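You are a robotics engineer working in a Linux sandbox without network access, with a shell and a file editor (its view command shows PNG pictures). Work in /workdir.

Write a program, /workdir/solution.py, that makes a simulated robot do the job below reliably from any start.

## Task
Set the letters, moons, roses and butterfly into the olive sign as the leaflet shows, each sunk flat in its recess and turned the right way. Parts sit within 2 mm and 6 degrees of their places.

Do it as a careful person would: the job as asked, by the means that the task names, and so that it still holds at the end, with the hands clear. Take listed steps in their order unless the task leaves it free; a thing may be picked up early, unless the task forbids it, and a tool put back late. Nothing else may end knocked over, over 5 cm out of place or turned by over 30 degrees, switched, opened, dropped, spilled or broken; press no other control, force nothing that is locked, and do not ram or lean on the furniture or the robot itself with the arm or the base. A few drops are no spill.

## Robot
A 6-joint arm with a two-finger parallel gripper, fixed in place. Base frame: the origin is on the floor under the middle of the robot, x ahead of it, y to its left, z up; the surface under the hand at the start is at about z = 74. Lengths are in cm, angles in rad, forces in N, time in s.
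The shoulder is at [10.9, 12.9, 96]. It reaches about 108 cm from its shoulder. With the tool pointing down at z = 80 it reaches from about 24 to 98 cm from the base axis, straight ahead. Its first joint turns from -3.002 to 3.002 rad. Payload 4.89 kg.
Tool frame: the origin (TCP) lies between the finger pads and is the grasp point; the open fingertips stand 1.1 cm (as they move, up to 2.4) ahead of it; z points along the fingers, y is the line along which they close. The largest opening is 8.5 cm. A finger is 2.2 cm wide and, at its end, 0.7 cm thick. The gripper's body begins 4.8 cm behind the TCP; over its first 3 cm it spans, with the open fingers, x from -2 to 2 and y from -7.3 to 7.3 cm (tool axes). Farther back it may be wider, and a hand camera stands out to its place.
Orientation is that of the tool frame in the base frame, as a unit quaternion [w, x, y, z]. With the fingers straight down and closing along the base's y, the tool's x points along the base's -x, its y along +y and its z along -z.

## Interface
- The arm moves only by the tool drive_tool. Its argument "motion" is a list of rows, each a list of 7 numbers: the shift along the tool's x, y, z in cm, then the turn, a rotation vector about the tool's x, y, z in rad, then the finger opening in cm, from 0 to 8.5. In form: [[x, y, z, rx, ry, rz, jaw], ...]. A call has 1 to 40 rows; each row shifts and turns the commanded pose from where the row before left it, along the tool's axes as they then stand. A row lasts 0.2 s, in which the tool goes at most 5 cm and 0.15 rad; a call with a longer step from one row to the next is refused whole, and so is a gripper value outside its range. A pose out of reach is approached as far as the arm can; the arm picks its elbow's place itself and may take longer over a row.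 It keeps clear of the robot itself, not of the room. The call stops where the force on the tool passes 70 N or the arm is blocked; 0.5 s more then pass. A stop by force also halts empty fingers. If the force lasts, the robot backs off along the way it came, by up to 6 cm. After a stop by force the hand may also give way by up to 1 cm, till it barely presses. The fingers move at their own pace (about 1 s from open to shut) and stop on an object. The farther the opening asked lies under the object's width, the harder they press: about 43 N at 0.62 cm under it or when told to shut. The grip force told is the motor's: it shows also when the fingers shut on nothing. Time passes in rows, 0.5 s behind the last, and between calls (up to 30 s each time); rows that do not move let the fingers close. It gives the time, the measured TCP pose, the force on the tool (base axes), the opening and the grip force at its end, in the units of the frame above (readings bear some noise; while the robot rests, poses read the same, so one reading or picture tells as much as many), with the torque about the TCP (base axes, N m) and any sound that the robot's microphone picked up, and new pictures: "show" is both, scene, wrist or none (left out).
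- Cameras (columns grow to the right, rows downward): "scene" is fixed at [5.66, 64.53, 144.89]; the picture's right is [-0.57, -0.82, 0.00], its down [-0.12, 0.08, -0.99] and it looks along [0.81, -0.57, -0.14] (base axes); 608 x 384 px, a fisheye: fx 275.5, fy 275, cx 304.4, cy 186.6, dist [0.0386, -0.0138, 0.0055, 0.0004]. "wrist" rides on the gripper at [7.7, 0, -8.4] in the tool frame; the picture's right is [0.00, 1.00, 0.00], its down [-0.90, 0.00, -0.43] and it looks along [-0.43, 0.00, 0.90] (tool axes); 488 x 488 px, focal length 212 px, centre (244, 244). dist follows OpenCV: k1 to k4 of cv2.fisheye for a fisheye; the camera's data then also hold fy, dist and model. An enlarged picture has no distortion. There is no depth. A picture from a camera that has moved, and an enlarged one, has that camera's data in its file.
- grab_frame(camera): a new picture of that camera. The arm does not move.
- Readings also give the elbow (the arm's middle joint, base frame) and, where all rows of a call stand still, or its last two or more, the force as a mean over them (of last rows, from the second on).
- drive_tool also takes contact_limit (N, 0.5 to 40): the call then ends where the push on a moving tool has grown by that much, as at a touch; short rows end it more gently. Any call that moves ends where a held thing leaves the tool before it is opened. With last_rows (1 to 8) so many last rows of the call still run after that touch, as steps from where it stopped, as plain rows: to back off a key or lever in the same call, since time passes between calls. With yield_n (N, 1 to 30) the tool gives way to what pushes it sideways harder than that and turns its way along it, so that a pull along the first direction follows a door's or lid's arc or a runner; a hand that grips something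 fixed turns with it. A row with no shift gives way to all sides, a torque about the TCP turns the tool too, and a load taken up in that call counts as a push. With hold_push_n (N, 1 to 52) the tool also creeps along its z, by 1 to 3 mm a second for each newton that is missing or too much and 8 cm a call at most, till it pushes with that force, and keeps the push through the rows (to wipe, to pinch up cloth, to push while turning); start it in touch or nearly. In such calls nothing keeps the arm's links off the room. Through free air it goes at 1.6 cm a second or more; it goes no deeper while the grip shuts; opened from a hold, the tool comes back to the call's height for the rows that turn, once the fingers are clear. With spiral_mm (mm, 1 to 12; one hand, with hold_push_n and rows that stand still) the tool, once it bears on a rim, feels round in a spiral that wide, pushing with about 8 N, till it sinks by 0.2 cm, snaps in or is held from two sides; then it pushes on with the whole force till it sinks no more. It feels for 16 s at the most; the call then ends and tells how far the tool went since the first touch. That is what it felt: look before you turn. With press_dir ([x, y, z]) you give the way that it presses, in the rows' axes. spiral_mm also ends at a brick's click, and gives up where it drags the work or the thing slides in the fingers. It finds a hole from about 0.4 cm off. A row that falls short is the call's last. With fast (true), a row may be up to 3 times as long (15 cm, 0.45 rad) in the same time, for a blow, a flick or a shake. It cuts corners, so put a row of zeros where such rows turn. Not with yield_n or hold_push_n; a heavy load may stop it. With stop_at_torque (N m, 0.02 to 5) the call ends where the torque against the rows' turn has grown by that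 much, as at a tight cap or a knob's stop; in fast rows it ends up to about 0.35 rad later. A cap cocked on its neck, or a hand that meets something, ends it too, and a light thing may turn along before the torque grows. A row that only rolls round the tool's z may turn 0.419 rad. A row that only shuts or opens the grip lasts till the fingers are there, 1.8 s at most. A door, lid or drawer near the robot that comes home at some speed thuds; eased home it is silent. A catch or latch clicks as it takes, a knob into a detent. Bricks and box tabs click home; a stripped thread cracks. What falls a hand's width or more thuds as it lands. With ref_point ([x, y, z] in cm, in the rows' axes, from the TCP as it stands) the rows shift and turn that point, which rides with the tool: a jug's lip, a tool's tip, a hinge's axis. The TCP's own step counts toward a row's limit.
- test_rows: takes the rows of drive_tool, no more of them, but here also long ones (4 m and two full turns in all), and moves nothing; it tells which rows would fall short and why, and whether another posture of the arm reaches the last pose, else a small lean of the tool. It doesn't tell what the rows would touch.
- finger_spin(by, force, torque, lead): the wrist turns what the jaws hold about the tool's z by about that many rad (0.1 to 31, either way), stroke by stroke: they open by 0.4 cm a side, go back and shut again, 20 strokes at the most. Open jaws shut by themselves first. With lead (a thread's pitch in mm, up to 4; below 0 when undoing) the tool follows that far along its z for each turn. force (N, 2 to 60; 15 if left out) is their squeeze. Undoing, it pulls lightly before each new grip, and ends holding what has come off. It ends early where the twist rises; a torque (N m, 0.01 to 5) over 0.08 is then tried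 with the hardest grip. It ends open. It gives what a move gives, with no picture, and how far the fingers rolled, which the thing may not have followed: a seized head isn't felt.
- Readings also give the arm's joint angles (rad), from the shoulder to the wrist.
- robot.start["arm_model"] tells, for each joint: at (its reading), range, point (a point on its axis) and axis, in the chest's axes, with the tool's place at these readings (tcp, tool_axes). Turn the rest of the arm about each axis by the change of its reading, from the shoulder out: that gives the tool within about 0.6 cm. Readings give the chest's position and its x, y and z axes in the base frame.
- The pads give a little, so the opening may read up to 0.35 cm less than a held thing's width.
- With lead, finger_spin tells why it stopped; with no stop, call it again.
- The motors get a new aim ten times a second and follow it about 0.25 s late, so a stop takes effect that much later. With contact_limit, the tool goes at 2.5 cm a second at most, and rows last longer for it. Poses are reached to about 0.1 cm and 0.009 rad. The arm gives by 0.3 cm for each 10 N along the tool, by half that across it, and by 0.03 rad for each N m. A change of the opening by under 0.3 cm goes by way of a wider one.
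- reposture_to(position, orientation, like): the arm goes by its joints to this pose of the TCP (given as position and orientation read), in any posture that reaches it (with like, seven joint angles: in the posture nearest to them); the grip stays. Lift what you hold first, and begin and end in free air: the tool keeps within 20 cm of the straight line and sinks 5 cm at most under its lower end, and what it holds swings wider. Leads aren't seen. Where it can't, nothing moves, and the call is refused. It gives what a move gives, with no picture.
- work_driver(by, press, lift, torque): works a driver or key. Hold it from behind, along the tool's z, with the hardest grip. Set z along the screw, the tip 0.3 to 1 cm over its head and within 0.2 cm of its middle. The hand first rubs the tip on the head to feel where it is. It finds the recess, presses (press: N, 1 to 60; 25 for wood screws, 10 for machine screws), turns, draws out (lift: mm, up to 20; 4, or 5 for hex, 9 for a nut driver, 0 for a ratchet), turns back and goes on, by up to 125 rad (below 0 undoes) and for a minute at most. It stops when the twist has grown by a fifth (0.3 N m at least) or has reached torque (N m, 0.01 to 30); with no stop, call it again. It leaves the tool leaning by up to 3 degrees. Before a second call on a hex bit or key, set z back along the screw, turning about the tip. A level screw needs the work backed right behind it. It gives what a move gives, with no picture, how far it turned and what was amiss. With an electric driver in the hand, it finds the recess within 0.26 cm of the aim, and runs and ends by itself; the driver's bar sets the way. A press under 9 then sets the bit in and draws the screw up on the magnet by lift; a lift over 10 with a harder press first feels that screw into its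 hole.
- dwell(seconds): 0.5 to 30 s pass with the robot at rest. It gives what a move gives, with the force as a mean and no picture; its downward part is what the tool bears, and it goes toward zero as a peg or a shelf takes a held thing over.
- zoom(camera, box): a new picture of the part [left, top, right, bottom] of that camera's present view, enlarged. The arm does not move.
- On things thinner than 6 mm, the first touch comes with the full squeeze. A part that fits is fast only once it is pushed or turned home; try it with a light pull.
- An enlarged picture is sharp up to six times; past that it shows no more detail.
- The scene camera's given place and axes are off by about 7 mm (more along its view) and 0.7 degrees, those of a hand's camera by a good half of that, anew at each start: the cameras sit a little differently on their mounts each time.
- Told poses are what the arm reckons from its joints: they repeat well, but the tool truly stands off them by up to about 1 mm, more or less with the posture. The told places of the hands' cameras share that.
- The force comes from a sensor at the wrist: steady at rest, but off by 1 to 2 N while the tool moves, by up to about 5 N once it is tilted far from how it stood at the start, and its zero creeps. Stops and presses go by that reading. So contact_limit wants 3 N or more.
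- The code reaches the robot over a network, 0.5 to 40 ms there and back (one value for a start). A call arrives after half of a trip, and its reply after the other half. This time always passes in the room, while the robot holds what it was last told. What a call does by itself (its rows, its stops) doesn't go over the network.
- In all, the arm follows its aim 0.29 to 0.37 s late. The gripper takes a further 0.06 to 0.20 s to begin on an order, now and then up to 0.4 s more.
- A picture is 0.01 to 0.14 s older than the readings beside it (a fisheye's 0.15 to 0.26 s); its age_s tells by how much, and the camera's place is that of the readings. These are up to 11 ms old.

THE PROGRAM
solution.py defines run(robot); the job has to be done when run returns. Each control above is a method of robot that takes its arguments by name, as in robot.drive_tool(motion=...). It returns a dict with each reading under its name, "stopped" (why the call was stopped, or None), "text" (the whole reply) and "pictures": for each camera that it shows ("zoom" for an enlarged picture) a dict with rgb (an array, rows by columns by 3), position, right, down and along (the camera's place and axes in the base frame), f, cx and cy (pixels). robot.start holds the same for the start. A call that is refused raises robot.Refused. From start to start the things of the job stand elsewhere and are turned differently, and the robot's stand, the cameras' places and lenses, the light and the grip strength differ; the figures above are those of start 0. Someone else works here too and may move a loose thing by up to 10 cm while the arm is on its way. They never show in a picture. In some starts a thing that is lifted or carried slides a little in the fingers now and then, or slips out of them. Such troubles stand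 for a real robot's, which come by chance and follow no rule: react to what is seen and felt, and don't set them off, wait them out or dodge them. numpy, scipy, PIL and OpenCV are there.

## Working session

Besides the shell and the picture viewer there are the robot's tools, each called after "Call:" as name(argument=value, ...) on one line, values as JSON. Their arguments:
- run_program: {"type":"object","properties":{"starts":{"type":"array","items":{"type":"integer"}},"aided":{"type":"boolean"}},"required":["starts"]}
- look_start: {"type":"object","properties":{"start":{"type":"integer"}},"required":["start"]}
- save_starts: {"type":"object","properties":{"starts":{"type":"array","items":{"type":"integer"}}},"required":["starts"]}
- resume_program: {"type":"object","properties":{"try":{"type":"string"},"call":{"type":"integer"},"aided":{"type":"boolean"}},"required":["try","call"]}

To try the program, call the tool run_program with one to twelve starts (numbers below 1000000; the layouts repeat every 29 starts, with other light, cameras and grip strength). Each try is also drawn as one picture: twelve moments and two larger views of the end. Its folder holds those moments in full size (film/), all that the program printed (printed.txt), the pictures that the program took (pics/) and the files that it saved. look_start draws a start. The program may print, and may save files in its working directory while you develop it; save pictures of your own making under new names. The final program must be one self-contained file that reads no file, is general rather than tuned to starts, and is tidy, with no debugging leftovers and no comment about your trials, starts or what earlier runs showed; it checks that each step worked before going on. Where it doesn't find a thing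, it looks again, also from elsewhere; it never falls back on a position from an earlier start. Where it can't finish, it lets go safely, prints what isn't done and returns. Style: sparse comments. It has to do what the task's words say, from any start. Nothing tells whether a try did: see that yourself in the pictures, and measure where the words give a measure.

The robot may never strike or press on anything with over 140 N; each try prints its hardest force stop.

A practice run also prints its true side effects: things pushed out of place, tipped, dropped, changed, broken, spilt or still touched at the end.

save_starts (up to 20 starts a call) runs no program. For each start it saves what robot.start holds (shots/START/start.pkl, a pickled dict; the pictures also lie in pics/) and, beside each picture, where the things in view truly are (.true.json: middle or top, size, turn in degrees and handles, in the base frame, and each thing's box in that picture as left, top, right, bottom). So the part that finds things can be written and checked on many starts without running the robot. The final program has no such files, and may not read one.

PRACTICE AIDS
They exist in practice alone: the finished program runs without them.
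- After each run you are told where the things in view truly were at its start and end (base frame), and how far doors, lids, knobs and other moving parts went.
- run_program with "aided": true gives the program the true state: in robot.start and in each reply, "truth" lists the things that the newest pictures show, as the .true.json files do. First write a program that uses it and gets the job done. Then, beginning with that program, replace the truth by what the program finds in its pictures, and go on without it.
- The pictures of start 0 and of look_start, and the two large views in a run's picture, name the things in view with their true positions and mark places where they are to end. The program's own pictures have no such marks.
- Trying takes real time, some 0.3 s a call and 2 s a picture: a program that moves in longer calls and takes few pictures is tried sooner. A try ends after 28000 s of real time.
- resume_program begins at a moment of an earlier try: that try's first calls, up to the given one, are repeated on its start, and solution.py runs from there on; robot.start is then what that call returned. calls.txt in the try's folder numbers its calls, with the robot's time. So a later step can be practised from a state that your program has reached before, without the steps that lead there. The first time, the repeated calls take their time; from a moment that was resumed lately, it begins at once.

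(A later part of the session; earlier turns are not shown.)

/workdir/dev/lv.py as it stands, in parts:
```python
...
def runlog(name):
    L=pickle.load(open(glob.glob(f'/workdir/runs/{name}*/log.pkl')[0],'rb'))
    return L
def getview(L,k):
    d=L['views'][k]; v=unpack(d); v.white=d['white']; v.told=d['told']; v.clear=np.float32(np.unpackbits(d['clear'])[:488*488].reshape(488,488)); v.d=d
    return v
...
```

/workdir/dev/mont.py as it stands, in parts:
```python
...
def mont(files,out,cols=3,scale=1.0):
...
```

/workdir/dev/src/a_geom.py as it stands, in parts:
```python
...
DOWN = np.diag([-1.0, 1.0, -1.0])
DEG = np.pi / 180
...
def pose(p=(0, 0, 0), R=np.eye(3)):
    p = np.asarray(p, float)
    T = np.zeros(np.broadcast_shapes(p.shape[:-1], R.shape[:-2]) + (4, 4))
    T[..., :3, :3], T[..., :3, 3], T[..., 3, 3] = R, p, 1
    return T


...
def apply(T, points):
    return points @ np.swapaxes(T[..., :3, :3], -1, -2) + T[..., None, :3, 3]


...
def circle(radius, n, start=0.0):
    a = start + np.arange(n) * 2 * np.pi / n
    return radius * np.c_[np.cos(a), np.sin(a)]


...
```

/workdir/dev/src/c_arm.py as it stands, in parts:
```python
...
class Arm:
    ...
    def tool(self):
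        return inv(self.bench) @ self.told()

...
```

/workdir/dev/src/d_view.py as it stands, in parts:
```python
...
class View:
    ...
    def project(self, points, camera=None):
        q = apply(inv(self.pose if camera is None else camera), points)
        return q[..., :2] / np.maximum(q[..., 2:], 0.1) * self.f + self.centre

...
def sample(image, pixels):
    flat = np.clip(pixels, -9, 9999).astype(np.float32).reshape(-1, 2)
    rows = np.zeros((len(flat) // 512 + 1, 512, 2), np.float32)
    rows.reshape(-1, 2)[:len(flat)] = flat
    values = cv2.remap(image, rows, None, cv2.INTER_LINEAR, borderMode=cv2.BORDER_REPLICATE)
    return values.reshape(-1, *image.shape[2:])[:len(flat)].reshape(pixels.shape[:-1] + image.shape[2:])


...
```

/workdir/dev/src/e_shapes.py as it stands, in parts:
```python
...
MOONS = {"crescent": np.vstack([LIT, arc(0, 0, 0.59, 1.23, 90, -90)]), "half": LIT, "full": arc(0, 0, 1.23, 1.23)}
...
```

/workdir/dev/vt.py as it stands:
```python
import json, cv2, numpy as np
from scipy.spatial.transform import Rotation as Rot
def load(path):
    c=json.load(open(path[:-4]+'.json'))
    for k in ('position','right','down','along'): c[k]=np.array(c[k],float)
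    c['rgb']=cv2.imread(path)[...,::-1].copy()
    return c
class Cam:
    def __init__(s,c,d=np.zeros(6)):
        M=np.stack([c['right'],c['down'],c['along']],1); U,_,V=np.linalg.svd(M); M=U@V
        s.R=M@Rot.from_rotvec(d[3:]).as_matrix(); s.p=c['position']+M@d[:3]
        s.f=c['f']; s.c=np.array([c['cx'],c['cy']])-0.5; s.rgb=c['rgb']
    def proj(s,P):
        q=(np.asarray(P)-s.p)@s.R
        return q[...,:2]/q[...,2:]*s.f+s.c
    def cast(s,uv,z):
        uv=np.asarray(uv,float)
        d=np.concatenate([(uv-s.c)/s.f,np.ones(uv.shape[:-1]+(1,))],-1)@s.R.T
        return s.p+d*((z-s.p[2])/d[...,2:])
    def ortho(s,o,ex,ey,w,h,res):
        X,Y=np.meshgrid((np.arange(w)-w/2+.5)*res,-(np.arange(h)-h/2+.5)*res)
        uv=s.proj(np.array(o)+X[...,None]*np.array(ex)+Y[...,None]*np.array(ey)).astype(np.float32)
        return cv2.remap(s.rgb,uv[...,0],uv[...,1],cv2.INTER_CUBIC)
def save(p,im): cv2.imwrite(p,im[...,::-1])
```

```bash
cd /workdir; cat dev/src/m_job.py; cat dev/lv.py; cat dev/sub.py; ls runs
```

```text
# ---------------------------------------------------------------- the job

class Job:
    def __init__(self, robot):
        self.arm = Arm(robot)
        self.eye = Eye(robot, self.arm)
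        self.loose, self.placed = [], {}
        self.ground = np.array([(x, y, ground_level(np.array([x, y, 0.0])) + 1)
                                for x, y in grid(range(-62, 63, 2), range(-38, 39, 2))])
        outside = np.maximum(distance(prism(rectangle(-40, 36, -26, 32), -9, 9), self.ground), 0)
        self.likely = np.exp(-outside / 5) * (nearest(FURNITURE, self.ground) > 0.8)
        self.unseen = self.likely.copy()

    @property
    def seated(self):
        return [part.solid for part in self.placed.values()]

    def obstacles(self, but=None):
        return [part.solid for part in self.loose if part is not but] + self.seated

    # ---- knowing where the loose parts are

    def missing(self):
        kinds = Counter(kind for index, (kind, _) in enumerate(PLACES) if index not in self.placed)
        return kinds - Counter(part.kind for part in self.loose)

    def scan(self, least, direction=UP):
        """Looks at the likeliest stretch of the table not yet seen; False if none is worth it."""
        gain = cv2.boxFilter(self.unseen.reshape(63, 39), -1, (13, 13), normalize=False, borderType=cv2.BORDER_CONSTANT)
        gain += 0.01 * cv2.GaussianBlur(self.unseen.reshape(63, 39), (0, 0), 3)
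        if gain.max() < least:
            return False
        target = self.ground[gain.argmax()]
        box = np.abs(self.ground - target).max(1) < 13
        extent = np.abs(self.ground - target)[box & (self.unseen > 0.02 * self.unseen[box].max())].max()
        view = self.eye.look(target, direction, 15 + 1.3 * extent, 5 + extent, self.obstacles())
        before = self.unseen.sum()
        if view:
            for part in parts_in(view, self.seated):
                self.loose = merged(self.loose, part)
            rings = view.project(self.ground[:, None] + at_height(circle(2.2, 6), 0))
            shown = view.inside(rings).all(1) & (view.scale(self.ground) > 7) & (unit(view.eye - self.ground)[:, 2] > 0.6)
            self.unseen[shown] *= ~in_sight(view, self.ground[shown], FURNITURE)
        if before - self.unseen.sum() < 0.25 * gain.max():
            self.unseen[box] *= 0.3
        return True

    def forget(self, part, radius=0.0):
        self.loose = [p for p in self.loose if p is not part]
        self.doubt(part.at, radius)

    def doubt(self, point, radius):
        close = np.linalg.norm((self.ground - point)[:, :2], axis=1) < radius
        self.unseen[close & (self.likely > 0)] = 3

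    def spot_near(self, view, point):
        """The part nearest to point in a close picture."""
        for _, family, seed in colour_spots(view, self.seated):
            if np.linalg.norm((seed - point)[:2]) < 2.6:
                yield examine([view], seed, family, self.seated)

    def study(self, part):
        """Looks at a part from near by, and from a second side unless it plainly lies flat."""
        self.forget(part)
        others = self.obstacles() + [part.solid]
        view = self.eye.look(part.at, radius=4.5, others=others)
        found = max(filter(None, self.spot_near(view, part.at)), key=lambda p: p.score, default=None) if view else None
        views = [view]
        for turn in range(3):
            if found is None or (found.sided and (turn or is_plain(found))):
                break
            normal = found.pose[:3, 2]
            side = unit(normal * (1, 1, 0) + 0.1 * unit(self.arm.base - found.at) * (1, 1, 0))
            if not found.sided:
                side *= (-1) ** turn * np.sign(np.diff(nearest(FURNITURE, found.at + np.outer((-3, 3), side)))[0] + 1e-6)
            view = self.eye.look(found.at, unit(side + 1.1 * UP), radius=4.5, others=others)
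            if view:
                views.append(view)
                found = examine(views, found.at, found.family, self.seated) or found
        if found is None:
            self.doubt(part.at, 13 * (part.kind != part.family or part.score > 5))
            return None
        found.views = views
        self.loose = [p for p in self.loose if np.linalg.norm(p.at - found.at) > 2] + [found]
        return found

    def find(self, kind):
        """A loose part of that kind, or one that may be it and has to be turned over."""
        family, slants = SHAPES[kind].family, [(0, -0.5, 1), (0.5, 0.2, 1), (-0.5, 0.2, 1)]
        while True:
            kin = sorted((p for p in self.loose if p.family == family), key=lambda p: p.failures - 0.1 * p.score)
            matches = [p for p in kin if p.kind == kind]
            unread = [p for p in kin if p.kind == family and not p.views]
            hidden = [p for p in kin if p.kind == family and p.views and p.failures < 3]
            spare = [p for p in kin if not p.views and self.is_surplus(p.kind)]
            if matches and (matches[0].views or is_plain(matches[0])):
                return matches[0]
            if matches or (unread and unread[0].score > 4):
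                self.study((matches or unread)[0])
            elif self.scan(3, self.slant):
                continue
            elif hidden:
                return hidden[0]
            elif spare or unread:
                self.study((spare or unread)[0])
            elif not self.scan(0.2, self.slant):
                if not slants:
                    return None
                self.slant = unit(np.array(slants.pop(0)))
                self.unseen = self.likely.copy()

    def is_surplus(self, kind):
        wanted = sum(k == kind for index, (k, _) in enumerate(PLACES) if index not in self.placed)
        return sum(p.kind == kind for p in self.loose) > wanted

    # ---- picking up and putting down

    def travel(self, goal, gap, but=None, held=None):
        stops = self.arm.route(goal, max(gap, held[1]) if held else gap, self.obstacles(but), held and held[0])
        if stops is None:
            raise Trouble("no clear way")
        if self.arm.move(*stops, gap=gap):
            raise Trouble("stopped on the way")

    def pick(self, part, index):
        """Grips the part and lifts it; returns it as last seen, and the grasp."""
        arm = self.arm
        grasp = plan_grasp(arm, part, index, self.obstacles(part))
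        for _ in range(3):
            if grasp is None:
                raise Trouble("no room for the fingers")
            hover = backed(part.pose @ grasp.in_part, HOVER)
            self.travel(hover, grasp.opening, part)
            seen = self.confirm(part, self.eye.zoom(part.at, 4.5))
            step = inv(part.pose) @ seen.pose
            same = seen.kind == part.kind and np.linalg.norm(rotvec(step[:3, :3])) < 8 * DEG
            part = seen
            tool = part.pose @ grasp.in_part
            if same and leeway(arm, tool[None], grasp.width, grasp.opening, self.obstacles(part))[0] > -0.05:
                break
            grasp = plan_grasp(arm, part, index, self.obstacles(part))
        else:
            raise Trouble("the part keeps changing")
        arm.move(backed(tool, 2.4), step=1.5, rest=0)
        if arm.move(tool, step=0.5, contact_limit=6) and np.linalg.norm((arm.tool - tool)[:3, 3]) > 0.2:
            self.forget(part, 9)
            raise Trouble("the fingers met something")
        gap = arm.grip(0)
        self.forget(part)
        if not grasp.width - 0.3 < gap < max(grasp.width + 0.2, grasp.opening - 1.6):
            self.doubt(part.at, 13)
            raise Trouble(f"the fingers shut to {gap:.1f} cm")
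        in_hand = pose((inv(arm.tool) @ part.pose)[:3, 3] * (1, 0, 1), grasp.square[:3, :3].T)
        rise = shifted(tool, 2.5 * UP)
        if min(arm.room(rise, grasp.width, self.obstacles())[1:]) < 0.2 or arm.posture(rise)[0] < 0.3:
            rise = backed(tool, 3.5)
        self.held = part
        if arm.move(rise, step=1.0, rest=0):
            raise Trouble("stopped while lifting")
        return part, grasp, in_hand

    def confirm(self, part, view):
        """The part as a picture from just above the grasp shows it."""
        seen = examine([view], part.at, part.family, self.seated)
        if part.views and not is_plain(part):
            T = align_resting(part.views + [view], part.shape, part.pose, (0.2, 0.1), FURNITURE[:2])
            score, fit = agreement([view], part.shape, T, FURNITURE[:2])
            if fit > 0.5 and (seen is None or fit > seen.fit - 0.25):
                seen = Part(part.kind, T, score, fit, part.sided)
                seen.views = part.views
        self.forget(part)
        if seen is None:
            self.doubt(part.at, 13)
            raise Trouble("the part is gone")
        seen.failures = part.failures
        if seen.kind == part.kind:
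            seen.pose = most_alike(seen.kind, seen.pose, part.pose)
        self.loose = [p for p in self.loose if np.linalg.norm(p.at - seen.at) > 2] + [seen]
        if not (seen.views or is_plain(seen)):
            raise Trouble("the part lies otherwise than thought")
        return seen

    def lay_down(self, part, goal, in_hand, width):
        arm, tool = self.arm, goal @ inv(in_hand)
        self.travel(shifted(tool, 2.5 * UP), 0, held=(apply(in_hand, part.shape.skin[::3]), width))
        arm.move(shifted(tool, -0.3 * UP), step=0.3, rest=0, contact_limit=4)
        lost = arm.reading["finger_gap"] < width - 0.5
        self.let_go()
        if lost:
            raise Trouble("the part slipped out")
        self.loose.append(Part(part.kind, goal, 9, plain=False))
        self.study(self.loose[-1])

    def let_go(self, extra=1.2):
        """Opens the fingers and draws them back."""
        arm = self.arm
        arm.grip(max(arm.reading["finger_gap"] + extra, min(arm.gap, 4.5)))
        self.held = None
        arm.move(backed(inv(arm.bench) @ arm.aim, HOVER), step=1.5)

    # ---- setting a part in

    def insert(self, index, part, in_hand, width):
        arm, shape = self.arm, part.shape
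        goal = goal_for(index, inv(in_hand))
        empty = [i for i in range(len(PLACES)) if i not in self.placed]
        trusted = 0.04
        self.travel(shifted(goal @ inv(in_hand), 2.9 * UP), 0, held=(apply(in_hand, shape.skin[::3]), width))
        for attempt in range(4):
            view = self.eye.zoom(goal[:3, 3] + UP, 5)
            in_hand, fit = pose_in_hand(view, shape, in_hand, trusted)
            if fit < 0.45 or arm.reading["finger_gap"] < width - 0.5:
                raise Trouble("the part sits badly in the fingers")
            carried = Part(part.kind, view.tool @ in_hand).solid
            tool = sign_near(view, empty, self.seated + [carried]) @ goal @ inv(in_hand)
            # Where the part has slid deeper into the fingers, they reach the sign first.
            short = max(0, -apply(tool, finger_points(width))[:, 2].min())
            if short > 0.15 or leeway(arm, shifted(tool, 0.3 * UP)[None], width, width + RELEASE, self.seated)[0] < -0.1:
                raise Trouble("the part sits badly in the fingers")
            height = self.seat(shifted(tool, short * UP), shape, attempt)
            log(f"ins {index} {part.kind} fit {fit:.2f} h {height:.2f}", view, Part(part.kind, view.tool @ in_hand))
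            if height < 0.12:
                return self.let_go(RELEASE)
            if height > 0.3:
                in_hand, trusted = shifted(in_hand, (height + FLOOR) * -UP @ tool[:3, :3]), 0.02
            if arm.move(shifted(goal @ inv(in_hand), 2.9 * UP), step=1):
                raise Trouble("stopped while lifting")
        raise Trouble("the part does not go in")

    def seat(self, tool, shape, attempt):
        """Lowers the held part into its recess; returns how far above the floor it stays."""
        arm = self.arm

        def height():
            if arm.reading["finger_gap"] < 2:
                raise Trouble("the part slipped out")
            return arm.tool[2, 3] - tool[2, 3]

        arm.move(shifted(tool, 0.7 * UP), step=0.8, rest=3)
        aim = shifted(tool, np.clip(tool - arm.tool, -0.1, 0.1)[:3, 3] * (0.7, 0.7, 0))
        arm.move(shifted(aim, -0.6 * UP), step=0.12, rest=0, contact_limit=6)
        note(f"  land {height():.2f} off {(arm.tool - tool)[:2, 3].round(2)} F {arm.reading['force']}")
        for radius in (0.15, 0.28)[:1 + bool(attempt)]:
            if 0.07 < height() < 0.6:
                phase = np.linspace(0, 4 * np.pi, 17)[1:]
                sway = radius * np.sin(phase / 4)[:, None] ** 0.5 * np.c_[np.cos(phase), np.sin(phase)]
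                twist = np.outer(np.sin(1.5 * phase), UP) * (0 if shape.round else 1.2 * DEG)
                arm.follow(nudged(aim, np.c_[sway, np.full(16, -0.1), twist]))
                note(f"  wiggle {height():.2f} off {(arm.tool - tool)[:2, 3].round(2)} F {arm.reading['force']}")
        return height()

    def is_seated(self, index, view):
        """Whether the picture shows the right part flat in that recess and turned the right way."""
        kind, place = PLACES[index]
        others = [p.solid for i, p in self.placed.items() if i != index]
        T = place
        for reach in (0.3, 0.2, 0.1):
            T = align([view], SHAPES[kind], T, reach, (0.3, 0.3, 0.001, 0.02, 0.02, 0.1), 0, others)
        fit = agreement([view], SHAPES[kind], T, others)[1]
        step = inv(place) @ T
        turn = rotvec(step[:3, :3])[2] * (kind not in UNDIRECTED)
        log(f"chk {index} {kind} fit {fit:.2f} off {step[:2, 3].round(2)} tilt {tilt(T) / DEG:.1f} turn {turn / DEG:.1f}", view, Part(kind, T))
        return fit > 0.5 and np.linalg.norm(step[:2, 3]) < 0.22 and tilt(T) < 5 * DEG and abs(turn) < 3.5 * DEG

    def recover(self):
        """After trouble: puts down what is held, gets the fingers clear and doubts what lies below."""
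        arm, part = self.arm, self.held
        gap = arm.reading["finger_gap"]
        if part:
            self.doubt(arm.tool[:3, 3], 11)
        if part and gap > 2:
            spot = free_spots(arm, part, self.obstacles())[0]
            tool = pose(spot + 3.2 * UP, arm.tool[:3, :3])
            arm.move(shifted(arm.tool, 3 * UP), step=1.5, rest=0)
            arm.move(*(arm.route(shifted(tool, 3 * UP), gap, self.obstacles()) or [shifted(tool, 6 * UP)]))
            arm.move(shifted(tool, -1.5 * UP), step=0.3, rest=0, contact_limit=4)
            self.doubt(spot, 6)
        if arm.gap == 0 or arm.tool[2, 3] < 4:
            self.let_go(0.7)

    def fill(self, index):
        kind, place = PLACES[index]
        for _ in range(14):
            part = self.find(kind)
            if part is None:
                return
            part.failures += 1
            try:
                part, grasp, in_hand = self.pick(part, index)
                note(f"pick {index} {part.kind} at {part.at.round(1)} tilt {tilt(part.pose) / DEG:.0f} direct {grasp.direct}")
                if not grasp.direct:
                    self.lay_down(part, grasp.goal, in_hand, grasp.width)
                    continue
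                self.insert(index, part, in_hand, grasp.width)
                if self.is_seated(index, self.eye.zoom(place[:3, 3], 4.5)):
                    self.placed[index] = Part(kind, place)
                    return
                self.loose.append(Part(kind, place, 9, plain=False))
            except Trouble as trouble:
                note(f"TROUBLE {index} {kind}: {trouble} ({self.arm.reading['stopped']})")
                self.recover()

    def run(self):
        self.held, self.slant = None, UP
        if not self.eye.find_sign():
            print("Not done: the sign was not found.")
            return
        while self.missing() and self.scan(12):
            pass
        note(f"survey t {self.arm.reading['t']:.0f} " + " ".join(p.kind for p in self.loose))
        for index in range(len(PLACES)):
            self.fill(index)
        view = self.eye.look(np.array([0, 2.5, 0]), UP, 27, 14, self.obstacles())
        log("end", view)
        undone = [kind for index, (kind, _) in enumerate(PLACES) if index not in self.placed]
        print("Not done: " + ", ".join(undone) if undone else "All parts are set in.")


def run(robot):
    Job(robot).run()
from ds import *
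def runlog(name):
    L=pickle.load(open(glob.glob(f'/workdir/runs/{name}*/log.pkl')[0],'rb'))
    return L
def getview(L,k):
    d=L['views'][k]; v=unpack(d); v.white=d['white']; v.told=d['told']; v.clear=np.float32(np.unpackbits(d['clear'])[:488*488].reshape(488,488)); v.d=d
    return v
def show(L,ks,out='/workdir/dev/m1.png',cols=4,scale=1,raw=False,last=False):
    ims=[]
    for k in ks:
        v=getview(L,k); ps=[Part(a,T,0,f) for a,T,f in v.d['parts']]
        im=draw(v,[] if raw else ps[-1:] if last else ps); cv2.putText(im,f"{k} {v.d['tag'][:44]}",(4,16),0,.55,(255,255,255),3); cv2.putText(im,f"{k} {v.d['tag'][:44]}",(4,16),0,.55,(0,0,0),1)
        if not raw: cv2.drawContours(im,cv2.findContours(np.uint8(v.clear<.5),0,1)[0],-1,(0,255,255),1)
        ims.append(im)
    mont(ims,out,cols,scale)
if __name__=='__main__':
    L=runlog(sys.argv[1]); ks=[]
    for a in sys.argv[2:]:
        if a[0].isdigit(): ks+=list(range(int(a.split('-')[0]),int(a.split('-')[-1])+1))
    ks=[k for k in ks if k<len(L['views'])]
    cols=4 if len(ks)<=12 else 6 if len(ks)<=24 else 8
    show(L,ks,cols=cols,scale={4:.85,6:.62,8:.48}[cols],raw='raw' in sys.argv,last='last' in sys.argv)
def sub(f,*pairs):
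    f=f if '/' in f else __import__('glob').glob(f'/workdir/dev/src/{f}_*.py')[0]
    s=open(f).read()
    for a,b in pairs:
        assert a in s,(f,a); s=s.replace(a,b)
    open(f,'w').write(s)
def between(f,a,b,new):
    f=f if '/' in f else __import__('glob').glob(f'/workdir/dev/src/{f}_*.py')[0]
    s=open(f).read(); i=s.index(a); j=s.index(b,i) if b else len(s)
    open(f,'w').write(s[:i]+new+s[j:])
002_start1
004_start0
005_start0
006_start0
007_start0
008_start0
009_start19
009_start24
010_start1
010_start11
010_start14
010_start15
010_start18
010_start22
010_start28
010_start8
011_start0
```

```bash
cd /workdir; cat runs/011_start0/notes.txt | cut -c1-150 | head -170; ls runs/011_start0
```

```text
[65s v12] survey t 65 I crescent half O T A E full N C I F crescent S E R tile rose rose half tile butterfly
[77s v13] pick 0 butterfly at [24.  17.8 -0.8] tilt 0 direct True
[87s v14]   land -0.15 off [0.03 0.04] F [0.5, -0.2, 0.6]
[87s v14] ins 0 butterfly fit 0.72 h -0.15
[90s v15] chk 0 butterfly fit 0.78 off [-0.01 -0.05] tilt 0.3 turn 0.1
[106s v18] pick 1 rose at [ 10.  -25.9  -1.8] tilt 0 direct True
[114s v19]   land 0.28 off [-0.01 -0.01] F [-0.2, 0.6, -0.8]
[118s v19]   wiggle -0.00 off [0.01 0.03] F [-0.2, 0.7, 2.7]
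[118s v19] ins 1 rose fit 0.88 h -0.00
[121s v20] chk 1 rose fit 0.91 off [0.02 0.05] tilt 3.2 turn -0.0
[130s v21] pick 2 rose at [ -7.7 -19.5  -1.8] tilt 0 direct True
[137s v22]   land 0.01 off [-0.02 -0.  ] F [-0.1, 0.2, 0.3]
[137s v22] ins 2 rose fit 0.85 h 0.01
[140s v23] chk 2 rose fit 0.89 off [-0.    0.02] tilt 2.9 turn 0.0
[149s v24] pick 3 F at [ 27.1 -17.7  -1.9] tilt 0 direct True
[157s v25]   land 0.32 off [0.04 0.06] F [0.5, 0.8, 0.4]
[161s v25]   wiggle -0.01 off [-0.03 -0.  ] F [0.0, 0.5, 3.1]
[161s v25] ins 3 F fit 0.90 h -0.01
[164s v26] chk 3 F fit 0.83 off [-0.02 -0.07] tilt 1.2 turn -0.1
[173s v27] pick 4 A at [31.  10.2 -0.7] tilt 0 direct True
[183s v28]   land 0.32 off [0.08 0.  ] F [0.7, -1.3, 0.8]
[187s v28]   wiggle 0.04 off [0.02 0.02] F [0.2, -0.4, 2.7]
[187s v28] ins 4 A fit 0.84 h 0.04
[191s v29] chk 4 A fit 0.90 off [-0.12 -0.12] tilt 2.1 turn -0.0
[200s v30] pick 5 E at [-27.3  -4.7  -0.7] tilt 0 direct True
[213s v31]   land 0.24 off [-0.04  0.09] F [0.6, 1.0, -0.9]
[217s v31]   wiggle -0.01 off [-0.06  0.08] F [0.5, 0.3, 3.0]
[217s v31] ins 5 E fit 0.92 h -0.01
[220s v32] chk 5 E fit 0.85 off [-0.07 -0.15] tilt 1.2 turn -0.2
[230s v33] pick 6 R at [-27.9 -16.7  -1.9] tilt 0 direct True
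[240s v34]   land 0.26 off [0.1  0.03] F [0.6, -0.8, 0.5]
[244s v34]   wiggle -0.01 off [0.07 0.03] F [2.2, -1.8, 1.8]
[244s v34] ins 6 R fit 0.85 h -0.01
[248s v35] chk 6 R fit 0.89 off [-0.11 -0.16] tilt 1.1 turn 0.4
[257s v36] pick 7 I at [-24.   18.3  -0.7] tilt 0 direct True
[265s v37]   land 0.29 off [0.1  0.04] F [-0.3, -1.2, -0.7]
[269s v37]   wiggle -0.01 off [0.1  0.05] F [-1.3, -2.4, 2.7]
[269s v37] ins 7 I fit 0.85 h -0.01
[272s v38] chk 7 I fit 0.86 off [-0.16 -0.1 ] tilt 2.0 turn 0.3
[280s v39] pick 8 E at [17.2 -0.4 -0.7] tilt 0 direct True
[294s v40]   land 0.24 off [0.02 0.14] F [0.6, -0.5, -0.6]
[298s v40]   wiggle 0.00 off [0.03 0.13] F [2.7, -1.1, 1.9]
[298s v40] ins 8 E fit 0.91 h 0.00
[301s v41] chk 8 E fit 0.91 off [-0.14 -0.12] tilt 0.8 turn 0.1
[310s v42] pick 9 crescent at [-24.1   6.   -0.8] tilt 0 direct True
[316s v43]   land 0.34 off [ 0.02 -0.01] F [0.1, 0.2, 0.1]
[321s v43]   wiggle -0.04 off [0.04 0.08] F [3.8, 0.7, 2.1]
[321s v43] ins 9 crescent fit 0.89 h -0.04
[324s v44] chk 9 crescent fit 0.89 off [-0.11 -0.16] tilt 1.9 turn -2.5
[344s v47] pick 10 half at [ -9.1 -14.3  -1.3] tilt 27 direct True
[354s v48]   land -0.00 off [-0.02  0.04] F [-0.2, 0.2, 0.7]
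[354s v48] ins 10 half fit 0.94 h -0.00
[357s v49] chk 10 half fit 0.87 off [-0.06 -0.1 ] tilt 1.8 turn 1.6
[366s v50] pick 11 full at [26.6  3.9 -0.8] tilt 0 direct True
[372s v51]   land 0.21 off [-0.02  0.03] F [-0.5, 0.0, -0.4]
[376s v51]   wiggle -0.00 off [0.03 0.02] F [0.0, 0.6, -0.2]
[376s v51] ins 11 full fit 0.90 h -0.00
[380s v52] chk 11 full fit 0.85 off [-0.1  -0.09] tilt 0.2 turn 0.0
[388s v53] pick 12 half at [-18.7   0.8  -0.8] tilt 0 direct True
[395s v54]   land -0.01 off [-0.06  0.09] F [0.2, 0.3, 0.6]
[395s v54] ins 12 half fit 0.92 h -0.01
[398s v55] chk 12 half fit 0.87 off [0.09 0.09] tilt 0.6 turn 0.6
[400s v56] TROUBLE 13 crescent: the part is gone (None)
[411s v58] pick 13 crescent at [  5.3 -21.9  -1.9] tilt 0 direct True
[420s v59]   land 0.33 off [-0.08  0.02] F [0.5, 0.1, 0.4]
[424s v59]   wiggle -0.06 off [ 0.03 -0.  ] F [2.5, -1.0, 2.2]
[424s v59] ins 13 crescent fit 0.83 h -0.06
[427s v60] chk 13 crescent fit 0.88 off [0.08 0.16] tilt 2.9 turn 1.8
[440s v63] pick 14 T at [33.8 -1.  -1.2] tilt 35 direct False
[457s v65] pick 14 T at [26.8 -0.1 -0.7] tilt 0 direct True
[465s v66]   land 0.38 off [-0.04 -0.03] F [0.4, 0.4, 0.4]
[469s v66]   wiggle 0.00 off [0.06 0.13] F [4.5, -3.0, 2.2]
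[469s v66] ins 14 T fit 0.91 h 0.00
[472s v67] chk 14 T fit 0.92 off [-0.13 -0.17] tilt 0.9 turn -0.0
[482s v68] pick 15 O at [25.  12.3 -0.8] tilt 0 direct True
[488s v69]   land 0.38 off [-0.04  0.11] F [0.0, 0.9, 0.4]
[493s v69]   wiggle 0.37 off [-0.06  0.12] F [0.7, 0.2, 10.9]
[493s v69] ins 15 O fit 0.84 h 0.37
[498s v70]   land 0.41 off [0.   0.04] F [0.2, 0.6, 0.4]
[502s v70]   wiggle 0.38 off [-0.03  0.11] F [-0.7, 1.3, 11.4]
[506s v70]   wiggle 0.02 off [0.11 0.06] F [0.3, -2.3, 2.7]
[506s v70] ins 15 O fit 0.86 h 0.02
[510s v71] chk 15 O fit 0.90 off [-0.15 -0.11] tilt 0.9 turn 0.2
[510s v71] TROUBLE 16 N: no room for the fingers (None)
[510s v71] TROUBLE 16 N: no room for the fingers (None)
[510s v71] TROUBLE 16 N: no room for the fingers (None)
[510s v71] TROUBLE 16 N: no room for the fingers (None)
[510s v71] TROUBLE 16 N: no room for the fingers (None)
[510s v71] TROUBLE 16 N: no room for the fingers (None)
[510s v71] TROUBLE 16 N: no room for the fingers (None)
[510s v71] TROUBLE 16 N: no room for the fingers (None)
[510s v71] TROUBLE 16 N: no room for the fingers (None)
[510s v71] TROUBLE 16 N: no room for the fingers (None)
[510s v71] TROUBLE 16 N: no room for the fingers (None)
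[510s v71] TROUBLE 16 N: no room for the fingers (None)
[510s v71] TROUBLE 16 N: no room for the fingers (None)
[510s v71] TROUBLE 16 N: no room for the fingers (None)
[525s v72] pick 17 I at [-16.8  10.4  -0.7] tilt 0 direct True
[531s v73]   land 0.32 off [-0.01  0.04] F [-1.2, 0.5, 0.0]
[535s v73]   wiggle 0.01 off [-0.03 -0.  ] F [-0.4, 0.5, 2.4]
[535s v73] ins 17 I fit 0.93 h 0.01
[538s v74] chk 17 I fit 0.88 off [-0.16 -0.06] tilt 1.4 turn -0.1
[551s v75] pick 18 C at [-34.6  23.6  -1.9] tilt 0 direct False
[568s v77] pick 18 C at [-27.    8.9  -0.7] tilt 0 direct True
[576s v78]   land 0.29 off [ 0.11 -0.  ] F [-0.1, 0.0, 0.4]
[580s v78]   wiggle -0.01 off [ 0.08 -0.02] F [0.5, -3.1, 2.6]
[580s v78] ins 18 C fit 0.88 h -0.01
[584s v79] chk 18 C fit 0.90 off [-0.16 -0.14] tilt 2.2 turn 0.1
[592s v80] pick 19 S at [-21.9 -10.8  -0.7] tilt 0 direct True
[602s v81] TROUBLE 19 S: the part slipped out (stopped in row 6: the force on the tool changed by as much as was asked; the commanded pose now lies on
[625s v85] pick 19 S at [ 9.8 -4.6  0.4] tilt 0 direct True
[634s v86]   land 0.50 off [-0.07 -0.04] F [0.0, 0.3, 0.5]
[639s v86]   wiggle 0.48 off [0.02 0.1 ] F [0.2, 1.4, 13.7]
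[639s v86] ins 19 S fit 0.75 h 0.48
[644s v87]   land 0.41 off [-0.02 -0.05] F [0.2, 0.5, 0.6]
[648s v87]   wiggle 0.36 off [0.03 0.04] F [-0.2, -0.1, 11.2]
[653s v87]   wiggle 0.37 off [-0.02  0.01] F [-2.4, 0.5, 11.6]
[653s v87] ins 19 S fit 0.78 h 0.37
[658s v88]   land 0.45 off [-0.   -0.01] F [-0.4, 0.0, 1.1]
[663s v88]   wiggle 0.41 off [0.03 0.05] F [-0.5, -0.1, 11.4]
[667s v88]   wiggle 0.42 off [-0.02  0.03] F [-2.7, 0.7, 11.8]
[667s v88] ins 19 S fit 0.77 h 0.42
[672s v89]   land 0.40 off [ 0.01 -0.01] F [0.2, 0.3, 0.2]
[677s v89]   wiggle 0.39 off [0.02 0.1 ] F [-0.3, -0.4, 12.1]
[681s v89]   wiggle 0.40 off [-0.06  0.1 ] F [-0.7, 2.7, 11.5]
[681s v89] ins 19 S fit 0.78 h 0.40
[683s v89] TROUBLE 19 S: the part does not go in (None)
[703s v91] pick 19 S at [20.8 -6.  -0.7] tilt 0 direct True
[712s v92]   land 0.38 off [-0.07  0.04] F [0.1, 0.2, 0.3]
[716s v92]   wiggle 0.38 off [-0.    0.08] F [-0.4, -0.1, 11.5]
[716s v92] ins 19 S fit 0.88 h 0.38
[722s v93]   land 0.43 off [-0.07  0.03] F [0.1, 0.3, 0.4]
[726s v93]   wiggle 0.41 off [-0.04  0.07] F [0.2, -0.5, 11.4]
[730s v93]   wiggle 0.40 off [-0.08  0.08] F [-2.3, 1.3, 12.1]
[730s v93] ins 19 S fit 0.89 h 0.40
[736s v94]   land 0.40 off [-0.1   0.02] F [0.2, 0.1, 0.3]
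[740s v94]   wiggle 0.37 off [-0.02  0.1 ] F [-0.6, -0.9, 11.7]
[744s v94]   wiggle 0.37 off [-0.07  0.06] F [-0.9, 2.4, 12.0]
[744s v94] ins 19 S fit 0.88 h 0.37
[750s v95]   land 0.41 off [-0.1   0.05] F [0.4, 0.1, 0.5]
[754s v95]   wiggle 0.40 off [-0.05  0.09] F [0.1, -0.6, 11.4]
[758s v95]   wiggle 0.40 off [-0.09  0.06] F [-0.5, 2.3, 11.2]
[758s v95] ins 19 S fit 0.90 h 0.40
[760s v95] TROUBLE 19 S: the part does not go in (None)
[782s v98] pick 19 S at [20.8 -6.  -0.7] tilt 0 direct True
[791s v99]   land 0.41 off [-0.07 -0.05] F [-0.4, 0.2, 0.3]
[795s v99]   wiggle 0.39 off [0.02 0.04] F [-0.1, -0.4, 11.8]
[795s v99] ins 19 S fit 0.76 h 0.39
[801s v100]   land 0.40 off [-0.04 -0.07] F [0.0, 0.4, 0.3]
[805s v100]   wiggle 0.40 off [-0.04  0.03] F [-0.1, -0.4, 11.6]
[809s v100]   wiggle 0.40 off [-0.06  0.02] F [-2.4, 0.6, 12.0]
[809s v100] ins 19 S fit 0.76 h 0.40
[815s v101]   land 0.39 off [-0.07 -0.01] F [-0.3, 0.4, 0.0]
[819s v101]   wiggle 0.39 off [-0.07  0.06] F [-0.4, -0.1, 11.7]
[824s v101]   wiggle 0.39 off [-0.09  0.02] F [-1.8, 0.8, 12.4]
[824s v101] ins 19 S fit 0.76 h 0.39
[829s v102]   land 0.42 off [-0.08 -0.01] F [-0.2, 0.4, 1.0]
[833s v102]   wiggle 0.38 off [-0.02  0.04] F [-0.8, -0.5, 11.2]
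[838s v102]   wiggle 0.38 off [-0.02  0.03] F [-0.9, 2.1, 12.0]
[838s v102] ins 19 S fit 0.78 h 0.38
[839s v102] TROUBLE 19 S: the part does not go in (None)
[860s v104] pick 19 S at [20.8 -6.1 -0.7] tilt 0 direct True
[869s v105]   land 0.37 off [ 0.03 -0.12] F [-0.1, 0.6, 0.3]
[873s v105]   wiggle 0.36 off [0.02 0.06] F [0.6, 1.6, 11.0]
[873s v105] ins 19 S fit 0.87 h 0.36
[879s v106]   land 0.40 off [ 0.04 -0.07] F [0.1, 0.5, 0.3]
[883s v106]   wiggle 0.39 off [ 0.01 -0.03] F [0.0, 0.2, 11.6]
[887s v106]   wiggle 0.38 off [-0.   -0.04] F [-2.5, 1.1, 12.2]
[887s v106] ins 19 S fit 0.87 h 0.38
[892s v107]   land 0.42 off [ 0.05 -0.11] F [-0.4, 0.7, 0.4]
calls.txt
film
film.png
log.pkl
notes.txt
pics
printed.txt
solution.py
```

View /workdir/start0/pics/000_wrist.png

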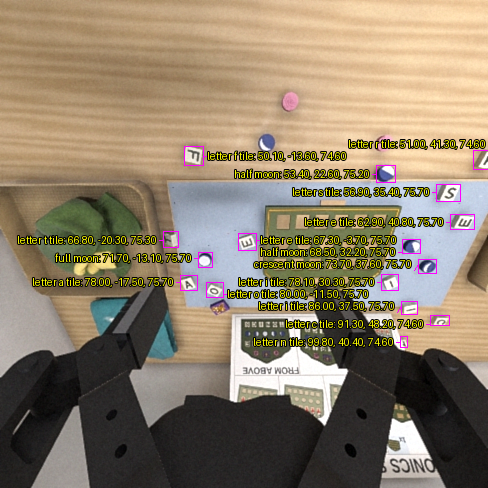

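```bash
cd /workdir; ls runs/007_start0/pics | head -40; cat dev/ds.py; cat dev/t4.py | head -40; cat dev/mont.py
```

```text
000_scene.json
000_scene.png
000_wrist.json
000_wrist.png
089_zoom.json
089_zoom.png
093_zoom.json
093_zoom.png
162_zoom.json
162_zoom.png
165_zoom.json
165_zoom.png
167_zoom.json
167_zoom.png
168_zoom.json
168_zoom.png
169_zoom.json
169_zoom.png
171_zoom.json
171_zoom.png
176_zoom.json
176_zoom.png
182_zoom.json
182_zoom.png
186_zoom.json
186_zoom.png
191_zoom.json
191_zoom.png
197_zoom.json
197_zoom.png
202_wrist.json
202_wrist.png
203_zoom.json
203_zoom.png
204_zoom.json
204_zoom.png
205_zoom.json
205_zoom.png
import sys,glob,pickle,time; sys.path.insert(0,'/workdir'); sys.path.insert(0,'/workdir/dev')
from solution import *
from mont import mont
def unpack(d):
    P=d['pose']; v=View(dict(position=P[:3,3],right=P[:3,0],down=P[:3,1],along=P[:3,2],f=d['f'],cx=d['centre'][0]+.5,cy=d['centre'][1]+.5,rgb=cv2.imdecode(d['png'],1)),np.eye(4),np.eye(4)); v.tool=d.get('tool'); return v
def data(s):
    D=pickle.load(open(sorted(glob.glob(f'/workdir/runs/0[01]*_start{s}/data.pkl'))[-1],'rb'))
    D['survey']=[unpack(v) for v in D['survey']]; D['close']=[(t,[unpack(v) for v in vs]) for t,vs in D['close']]
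    w=mat_colour(D['survey'])
    for v in D['survey']+[v for t,vs in D['close'] for v in vs]: v.white=w
    return D
def kind_of(t): return t['name'].split()[1].upper() if 'letter' in t['name'] else t['name'].split()[0]
def draw(v,parts,im=None,k=1):
    im=cv2.resize(v.rgb[...,::-1],None,fx=k,fy=k,interpolation=cv2.INTER_CUBIC) if im is None else im
    for p in parts:
        seen,_=p.shape.seen_edges(apply(inv(p.pose),v.eye[None])[0])
        P,t,srt=p.shape.edges[0][seen],p.shape.edges[1][seen],p.shape.edges[5][seen]
        a=(v.project(apply(p.pose,P-.07*t))+.5)*k-.5; b=(v.project(apply(p.pose,P+.07*t))+.5)*k-.5
        for u,w,c in zip(a,b,srt): cv2.line(im,np.int32(u*16),np.int32(w*16),[(0,0,255),(255,0,255),(0,255,0)][c],1+(v.scale(p.at)*k>40),cv2.LINE_AA,4)
        cv2.putText(im,f'{p.kind[:4]} {tilt(p.pose)/DEG:.0f} {p.fit:.2f}',np.int32(v.project(p.at[None])[0]*k+(-45,-2.2*v.scale(p.at)*k)),0,.5+.5*(v.scale(p.at)*k>40),(0,0,160),1+(v.scale(p.at)*k>40))
    return im
from ds import *
import json
from vt import load
bench0=pose((67.625,13.575,76.5),rot_z(-90*DEG)); corr0=pose((0.21,-0.04,-0.17))
truth=json.load(open(glob.glob('/workdir/shots/0/pics/*wrist*.true.json')[0]))['things']
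fs=sorted(glob.glob('/workdir/runs/005_start0/pics/*zoom*.png'))[:19]
V=[View(load(f),bench0,corr0) for f in fs]
def tpose(t,bench):
    p=apply(inv(bench),np.array([[*t['centre'][:2],t['foot_top_z'][0]]]))[0]
    return pose(p,bench[:3,:3].T@rot_z(t['yaw']*DEG))
def face(v,T,z,res=0.01,half=2.2):
    a=np.arange(-half,half,res)+res/2
    X,Y=np.meshgrid(a,-a)
    return sample(v.rgb,v.project(apply(T,np.stack([X,Y,0*X+z],-1).reshape(-1,3)))).reshape(len(a),len(a),3)
def ruled(im,res=0.01,half=2.2):
    im=im.copy()
    for g in np.arange(-2,2.01,0.5):
        k=int(round((g+half)/res)); im[k,::3]=(255,0,0); im[::3,k]=(255,0,0)
    return im[...,::-1]
if __name__=='__main__':
    ims=[]
    for v in V:
        c=v.cast((244,244),-0.7)
        t=min(truth,key=lambda t:np.linalg.norm(tpose(t,bench0)[:2,3]-c[:2]))
        T=tpose(t,bench0)
        if np.linalg.norm(T[:2,3]-c[:2])<2 and t['tilt']==0: ims.append(ruled(face(v,T,1.2))); print(t['name'],t['yaw'],end='; ')
    mont(ims,'/workdir/dev/m1.png',4)
import sys, cv2, numpy as np
def mont(files,out,cols=3,scale=1.0):
    ims=[cv2.imread(f) if isinstance(f,str) else f for f in files]
    if scale!=1: ims=[cv2.resize(i,None,fx=scale,fy=scale,interpolation=cv2.INTER_AREA if scale<1 else cv2.INTER_CUBIC) for i in ims]
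    h=max(i.shape[0] for i in ims); w=max(i.shape[1] for i in ims)
    rows=(len(ims)+cols-1)//cols
    M=np.zeros((rows*h,cols*w,3),np.uint8)
    for k,i in enumerate(ims):
        M[k//cols*h:k//cols*h+i.shape[0],k%cols*w:k%cols*w+i.shape[1]]=i
    cv2.imwrite(out,M)
if __name__=='__main__':
    mont(sys.argv[4:],sys.argv[1],int(sys.argv[2]),float(sys.argv[3]))
```

```bash
cd /workdir; cat > dev/t20.py <<'E'
from lv import *
L=runlog('011')
ims=[]
for k in (15,16,17,19,20,22):
    v=getview(L,k); print(k,v.d['tag'],[(a,round(f,2)) for a,T,f in v.d['parts']])
    T=v.d['parts'][-1][1]
    a=np.arange(-1.7,1.7,0.01); X,Y=np.meshgrid(a,-a)
    T=pose(T[:3,3])
    im=sample(v.rgb,v.project(apply(T,np.stack([X,Y,0*X+.7],-1).reshape(-1,3)))).reshape(len(a),len(a),3)[...,::-1]
    g=cv2.GaussianBlur(np.float32(im).mean(2),(0,0),2); m=np.hypot(X,Y)<1.1
    g=np.clip(128+(g-g[m].mean())/g[m].std()*40,0,255).astype(np.uint8)
    ims.append(np.vstack([im,cv2.cvtColor(g,cv2.COLOR_GRAY2BGR)]))
mont(ims,'/workdir/dev/m1.png',6,0.8)
E
cd dev; python t20.py; python mont.py m2.png 4 0.7 ../runs/007_start0/pics/{186,191,197,203,204,205}_zoom.png; python - <<'E'
import json,glob
for s in (0,1,2):
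    t=json.load(open(glob.glob(f'/workdir/shots/{s}/pics/*wrist*.true.json')[0]))
    print([x for x in t['things'] if 'rose' in x['name']], t.keys())
E
```

```text
15 study [('rose', np.float64(0.95)), ('rose', np.float64(0.84))]
16 study [('rose', np.float64(0.84))]
17 pick [('rose', np.float64(0.95))]
19 fill chk 1 rose fit 0.91 off [0.02 0.05] tilt 3.2 turn -0.0 [('rose', 0.0)]
20 pick [('rose', np.float64(0.96))]
22 fill chk 2 rose fit 0.89 off [-0.    0.02] tilt 2.9 turn 0.0 [('rose', 0.0)]
[] dict_keys(['time_s', 'things'])
[] dict_keys(['time_s', 'things'])
[] dict_keys(['time_s', 'things'])
```

View /workdir/dev/m1.png

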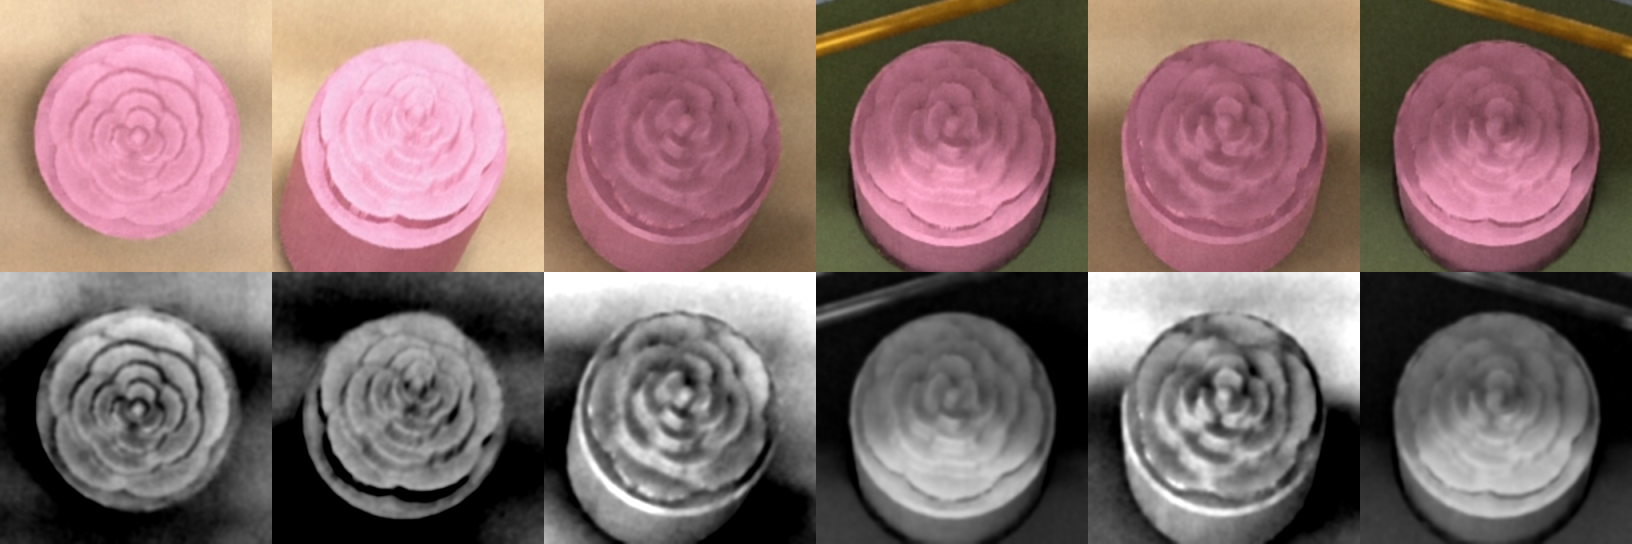

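View /workdir/dev/m2.png

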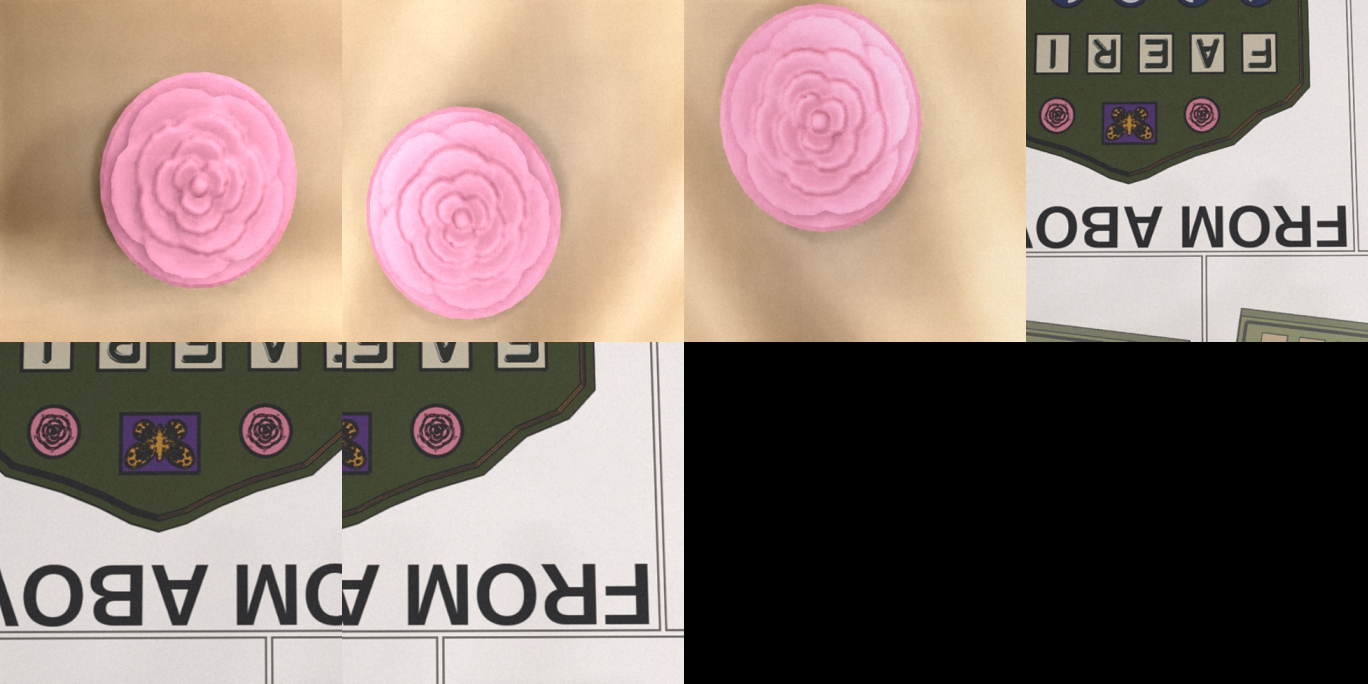

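```bash
cd /workdir; cat > dev/t21.py <<'E'
from lv import *
L=runlog('011'); print(len(L['views']), [ (k,v['tag']) for k,v in enumerate(L['views'])][-2:])
ims=[]
for k in (41,42,43,57,58,59):
    v=getview(L,k); a_,T,f=v.d['parts'][-1]; print(k,v.d['tag'],a_,round(f,2),np.arctan2(T[1,0],T[0,0])/DEG-90, 'gap',v.d['gap'], 'tool yaw', np.arctan2(*(v.tool[:3,:3]@DOWN)[1::-1,0])/DEG)
    a=np.arange(-1.7,1.7,0.008); X,Y=np.meshgrid(a,-a)
    im=sample(v.rgb,v.project(apply(T,np.stack([X,Y,0*X+.77],-1).reshape(-1,3)))).reshape(len(a),len(a),3)[...,::-1].copy()
    im=np.uint8(np.clip(im*(240/np.percentile(im,98)),0,255))
    for x,y in np.vstack([MOONS['crescent'],circle(1.4,36)]): cv2.circle(im,(int((x+1.7)/.008),int((1.7-y)/.008)),2,(0,0,255),-1)
    ims.append(im)
mont(ims,'/workdir/dev/m1.png',3,1)
E
cd dev; python t21.py; grep -i -E "crescent|half" ../runs/011_start0/printed.txt | head; python - <<'E'
import json,glob
t=json.load(open(glob.glob(f'/workdir/shots/0/pics/*wrist*.true.json')[0]))
print([(x['name'],x['centre'],x['yaw']) for x in t['things'] if 'moon' in x['name']])
E
```

```text
163 [(161, 'insert ins 19 S fit 0.90 h 0.39'), (162, 'run end')]
41 pick crescent 0.87 -93.32207643064913 gap 4.76 tool yaw -61.4154220962956
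42 insert ins 9 crescent fit 0.89 h -0.04 crescent 0.0 -85.05775814720312 gap 2.96 tool yaw -60.02201989870865
43 fill chk 9 crescent fit 0.89 off [-0.11 -0.16] tilt 1.9 turn -2.5 crescent 0.0 -92.50786838644368 gap 3.64 tool yaw -65.01021259538888
57 pick crescent 0.85 -39.3527974560923 gap 4.85 tool yaw 56.104912401207194
58 insert ins 13 crescent fit 0.83 h -0.06 crescent 0.0 87.00040026687034 gap 2.99 tool yaw -179.75125317889382
59 fill chk 13 crescent fit 0.88 off [0.08 0.16] tilt 2.9 turn 1.8 crescent 0.0 -268.1440390077461 gap 3.76 tool yaw -176.75630219797176
[400s v56] TROUBLE 13 crescent: the part is gone (None)
[('crescent moon', [73.7, 37.6, 75.7], -94.0), ('half moon', [53.4, 22.6, 75.2], 146.0), ('full moon', [71.7, -13.1, 75.7], 157.0), ('half moon', [68.5, 32.2, 75.7], 123.0)]
```

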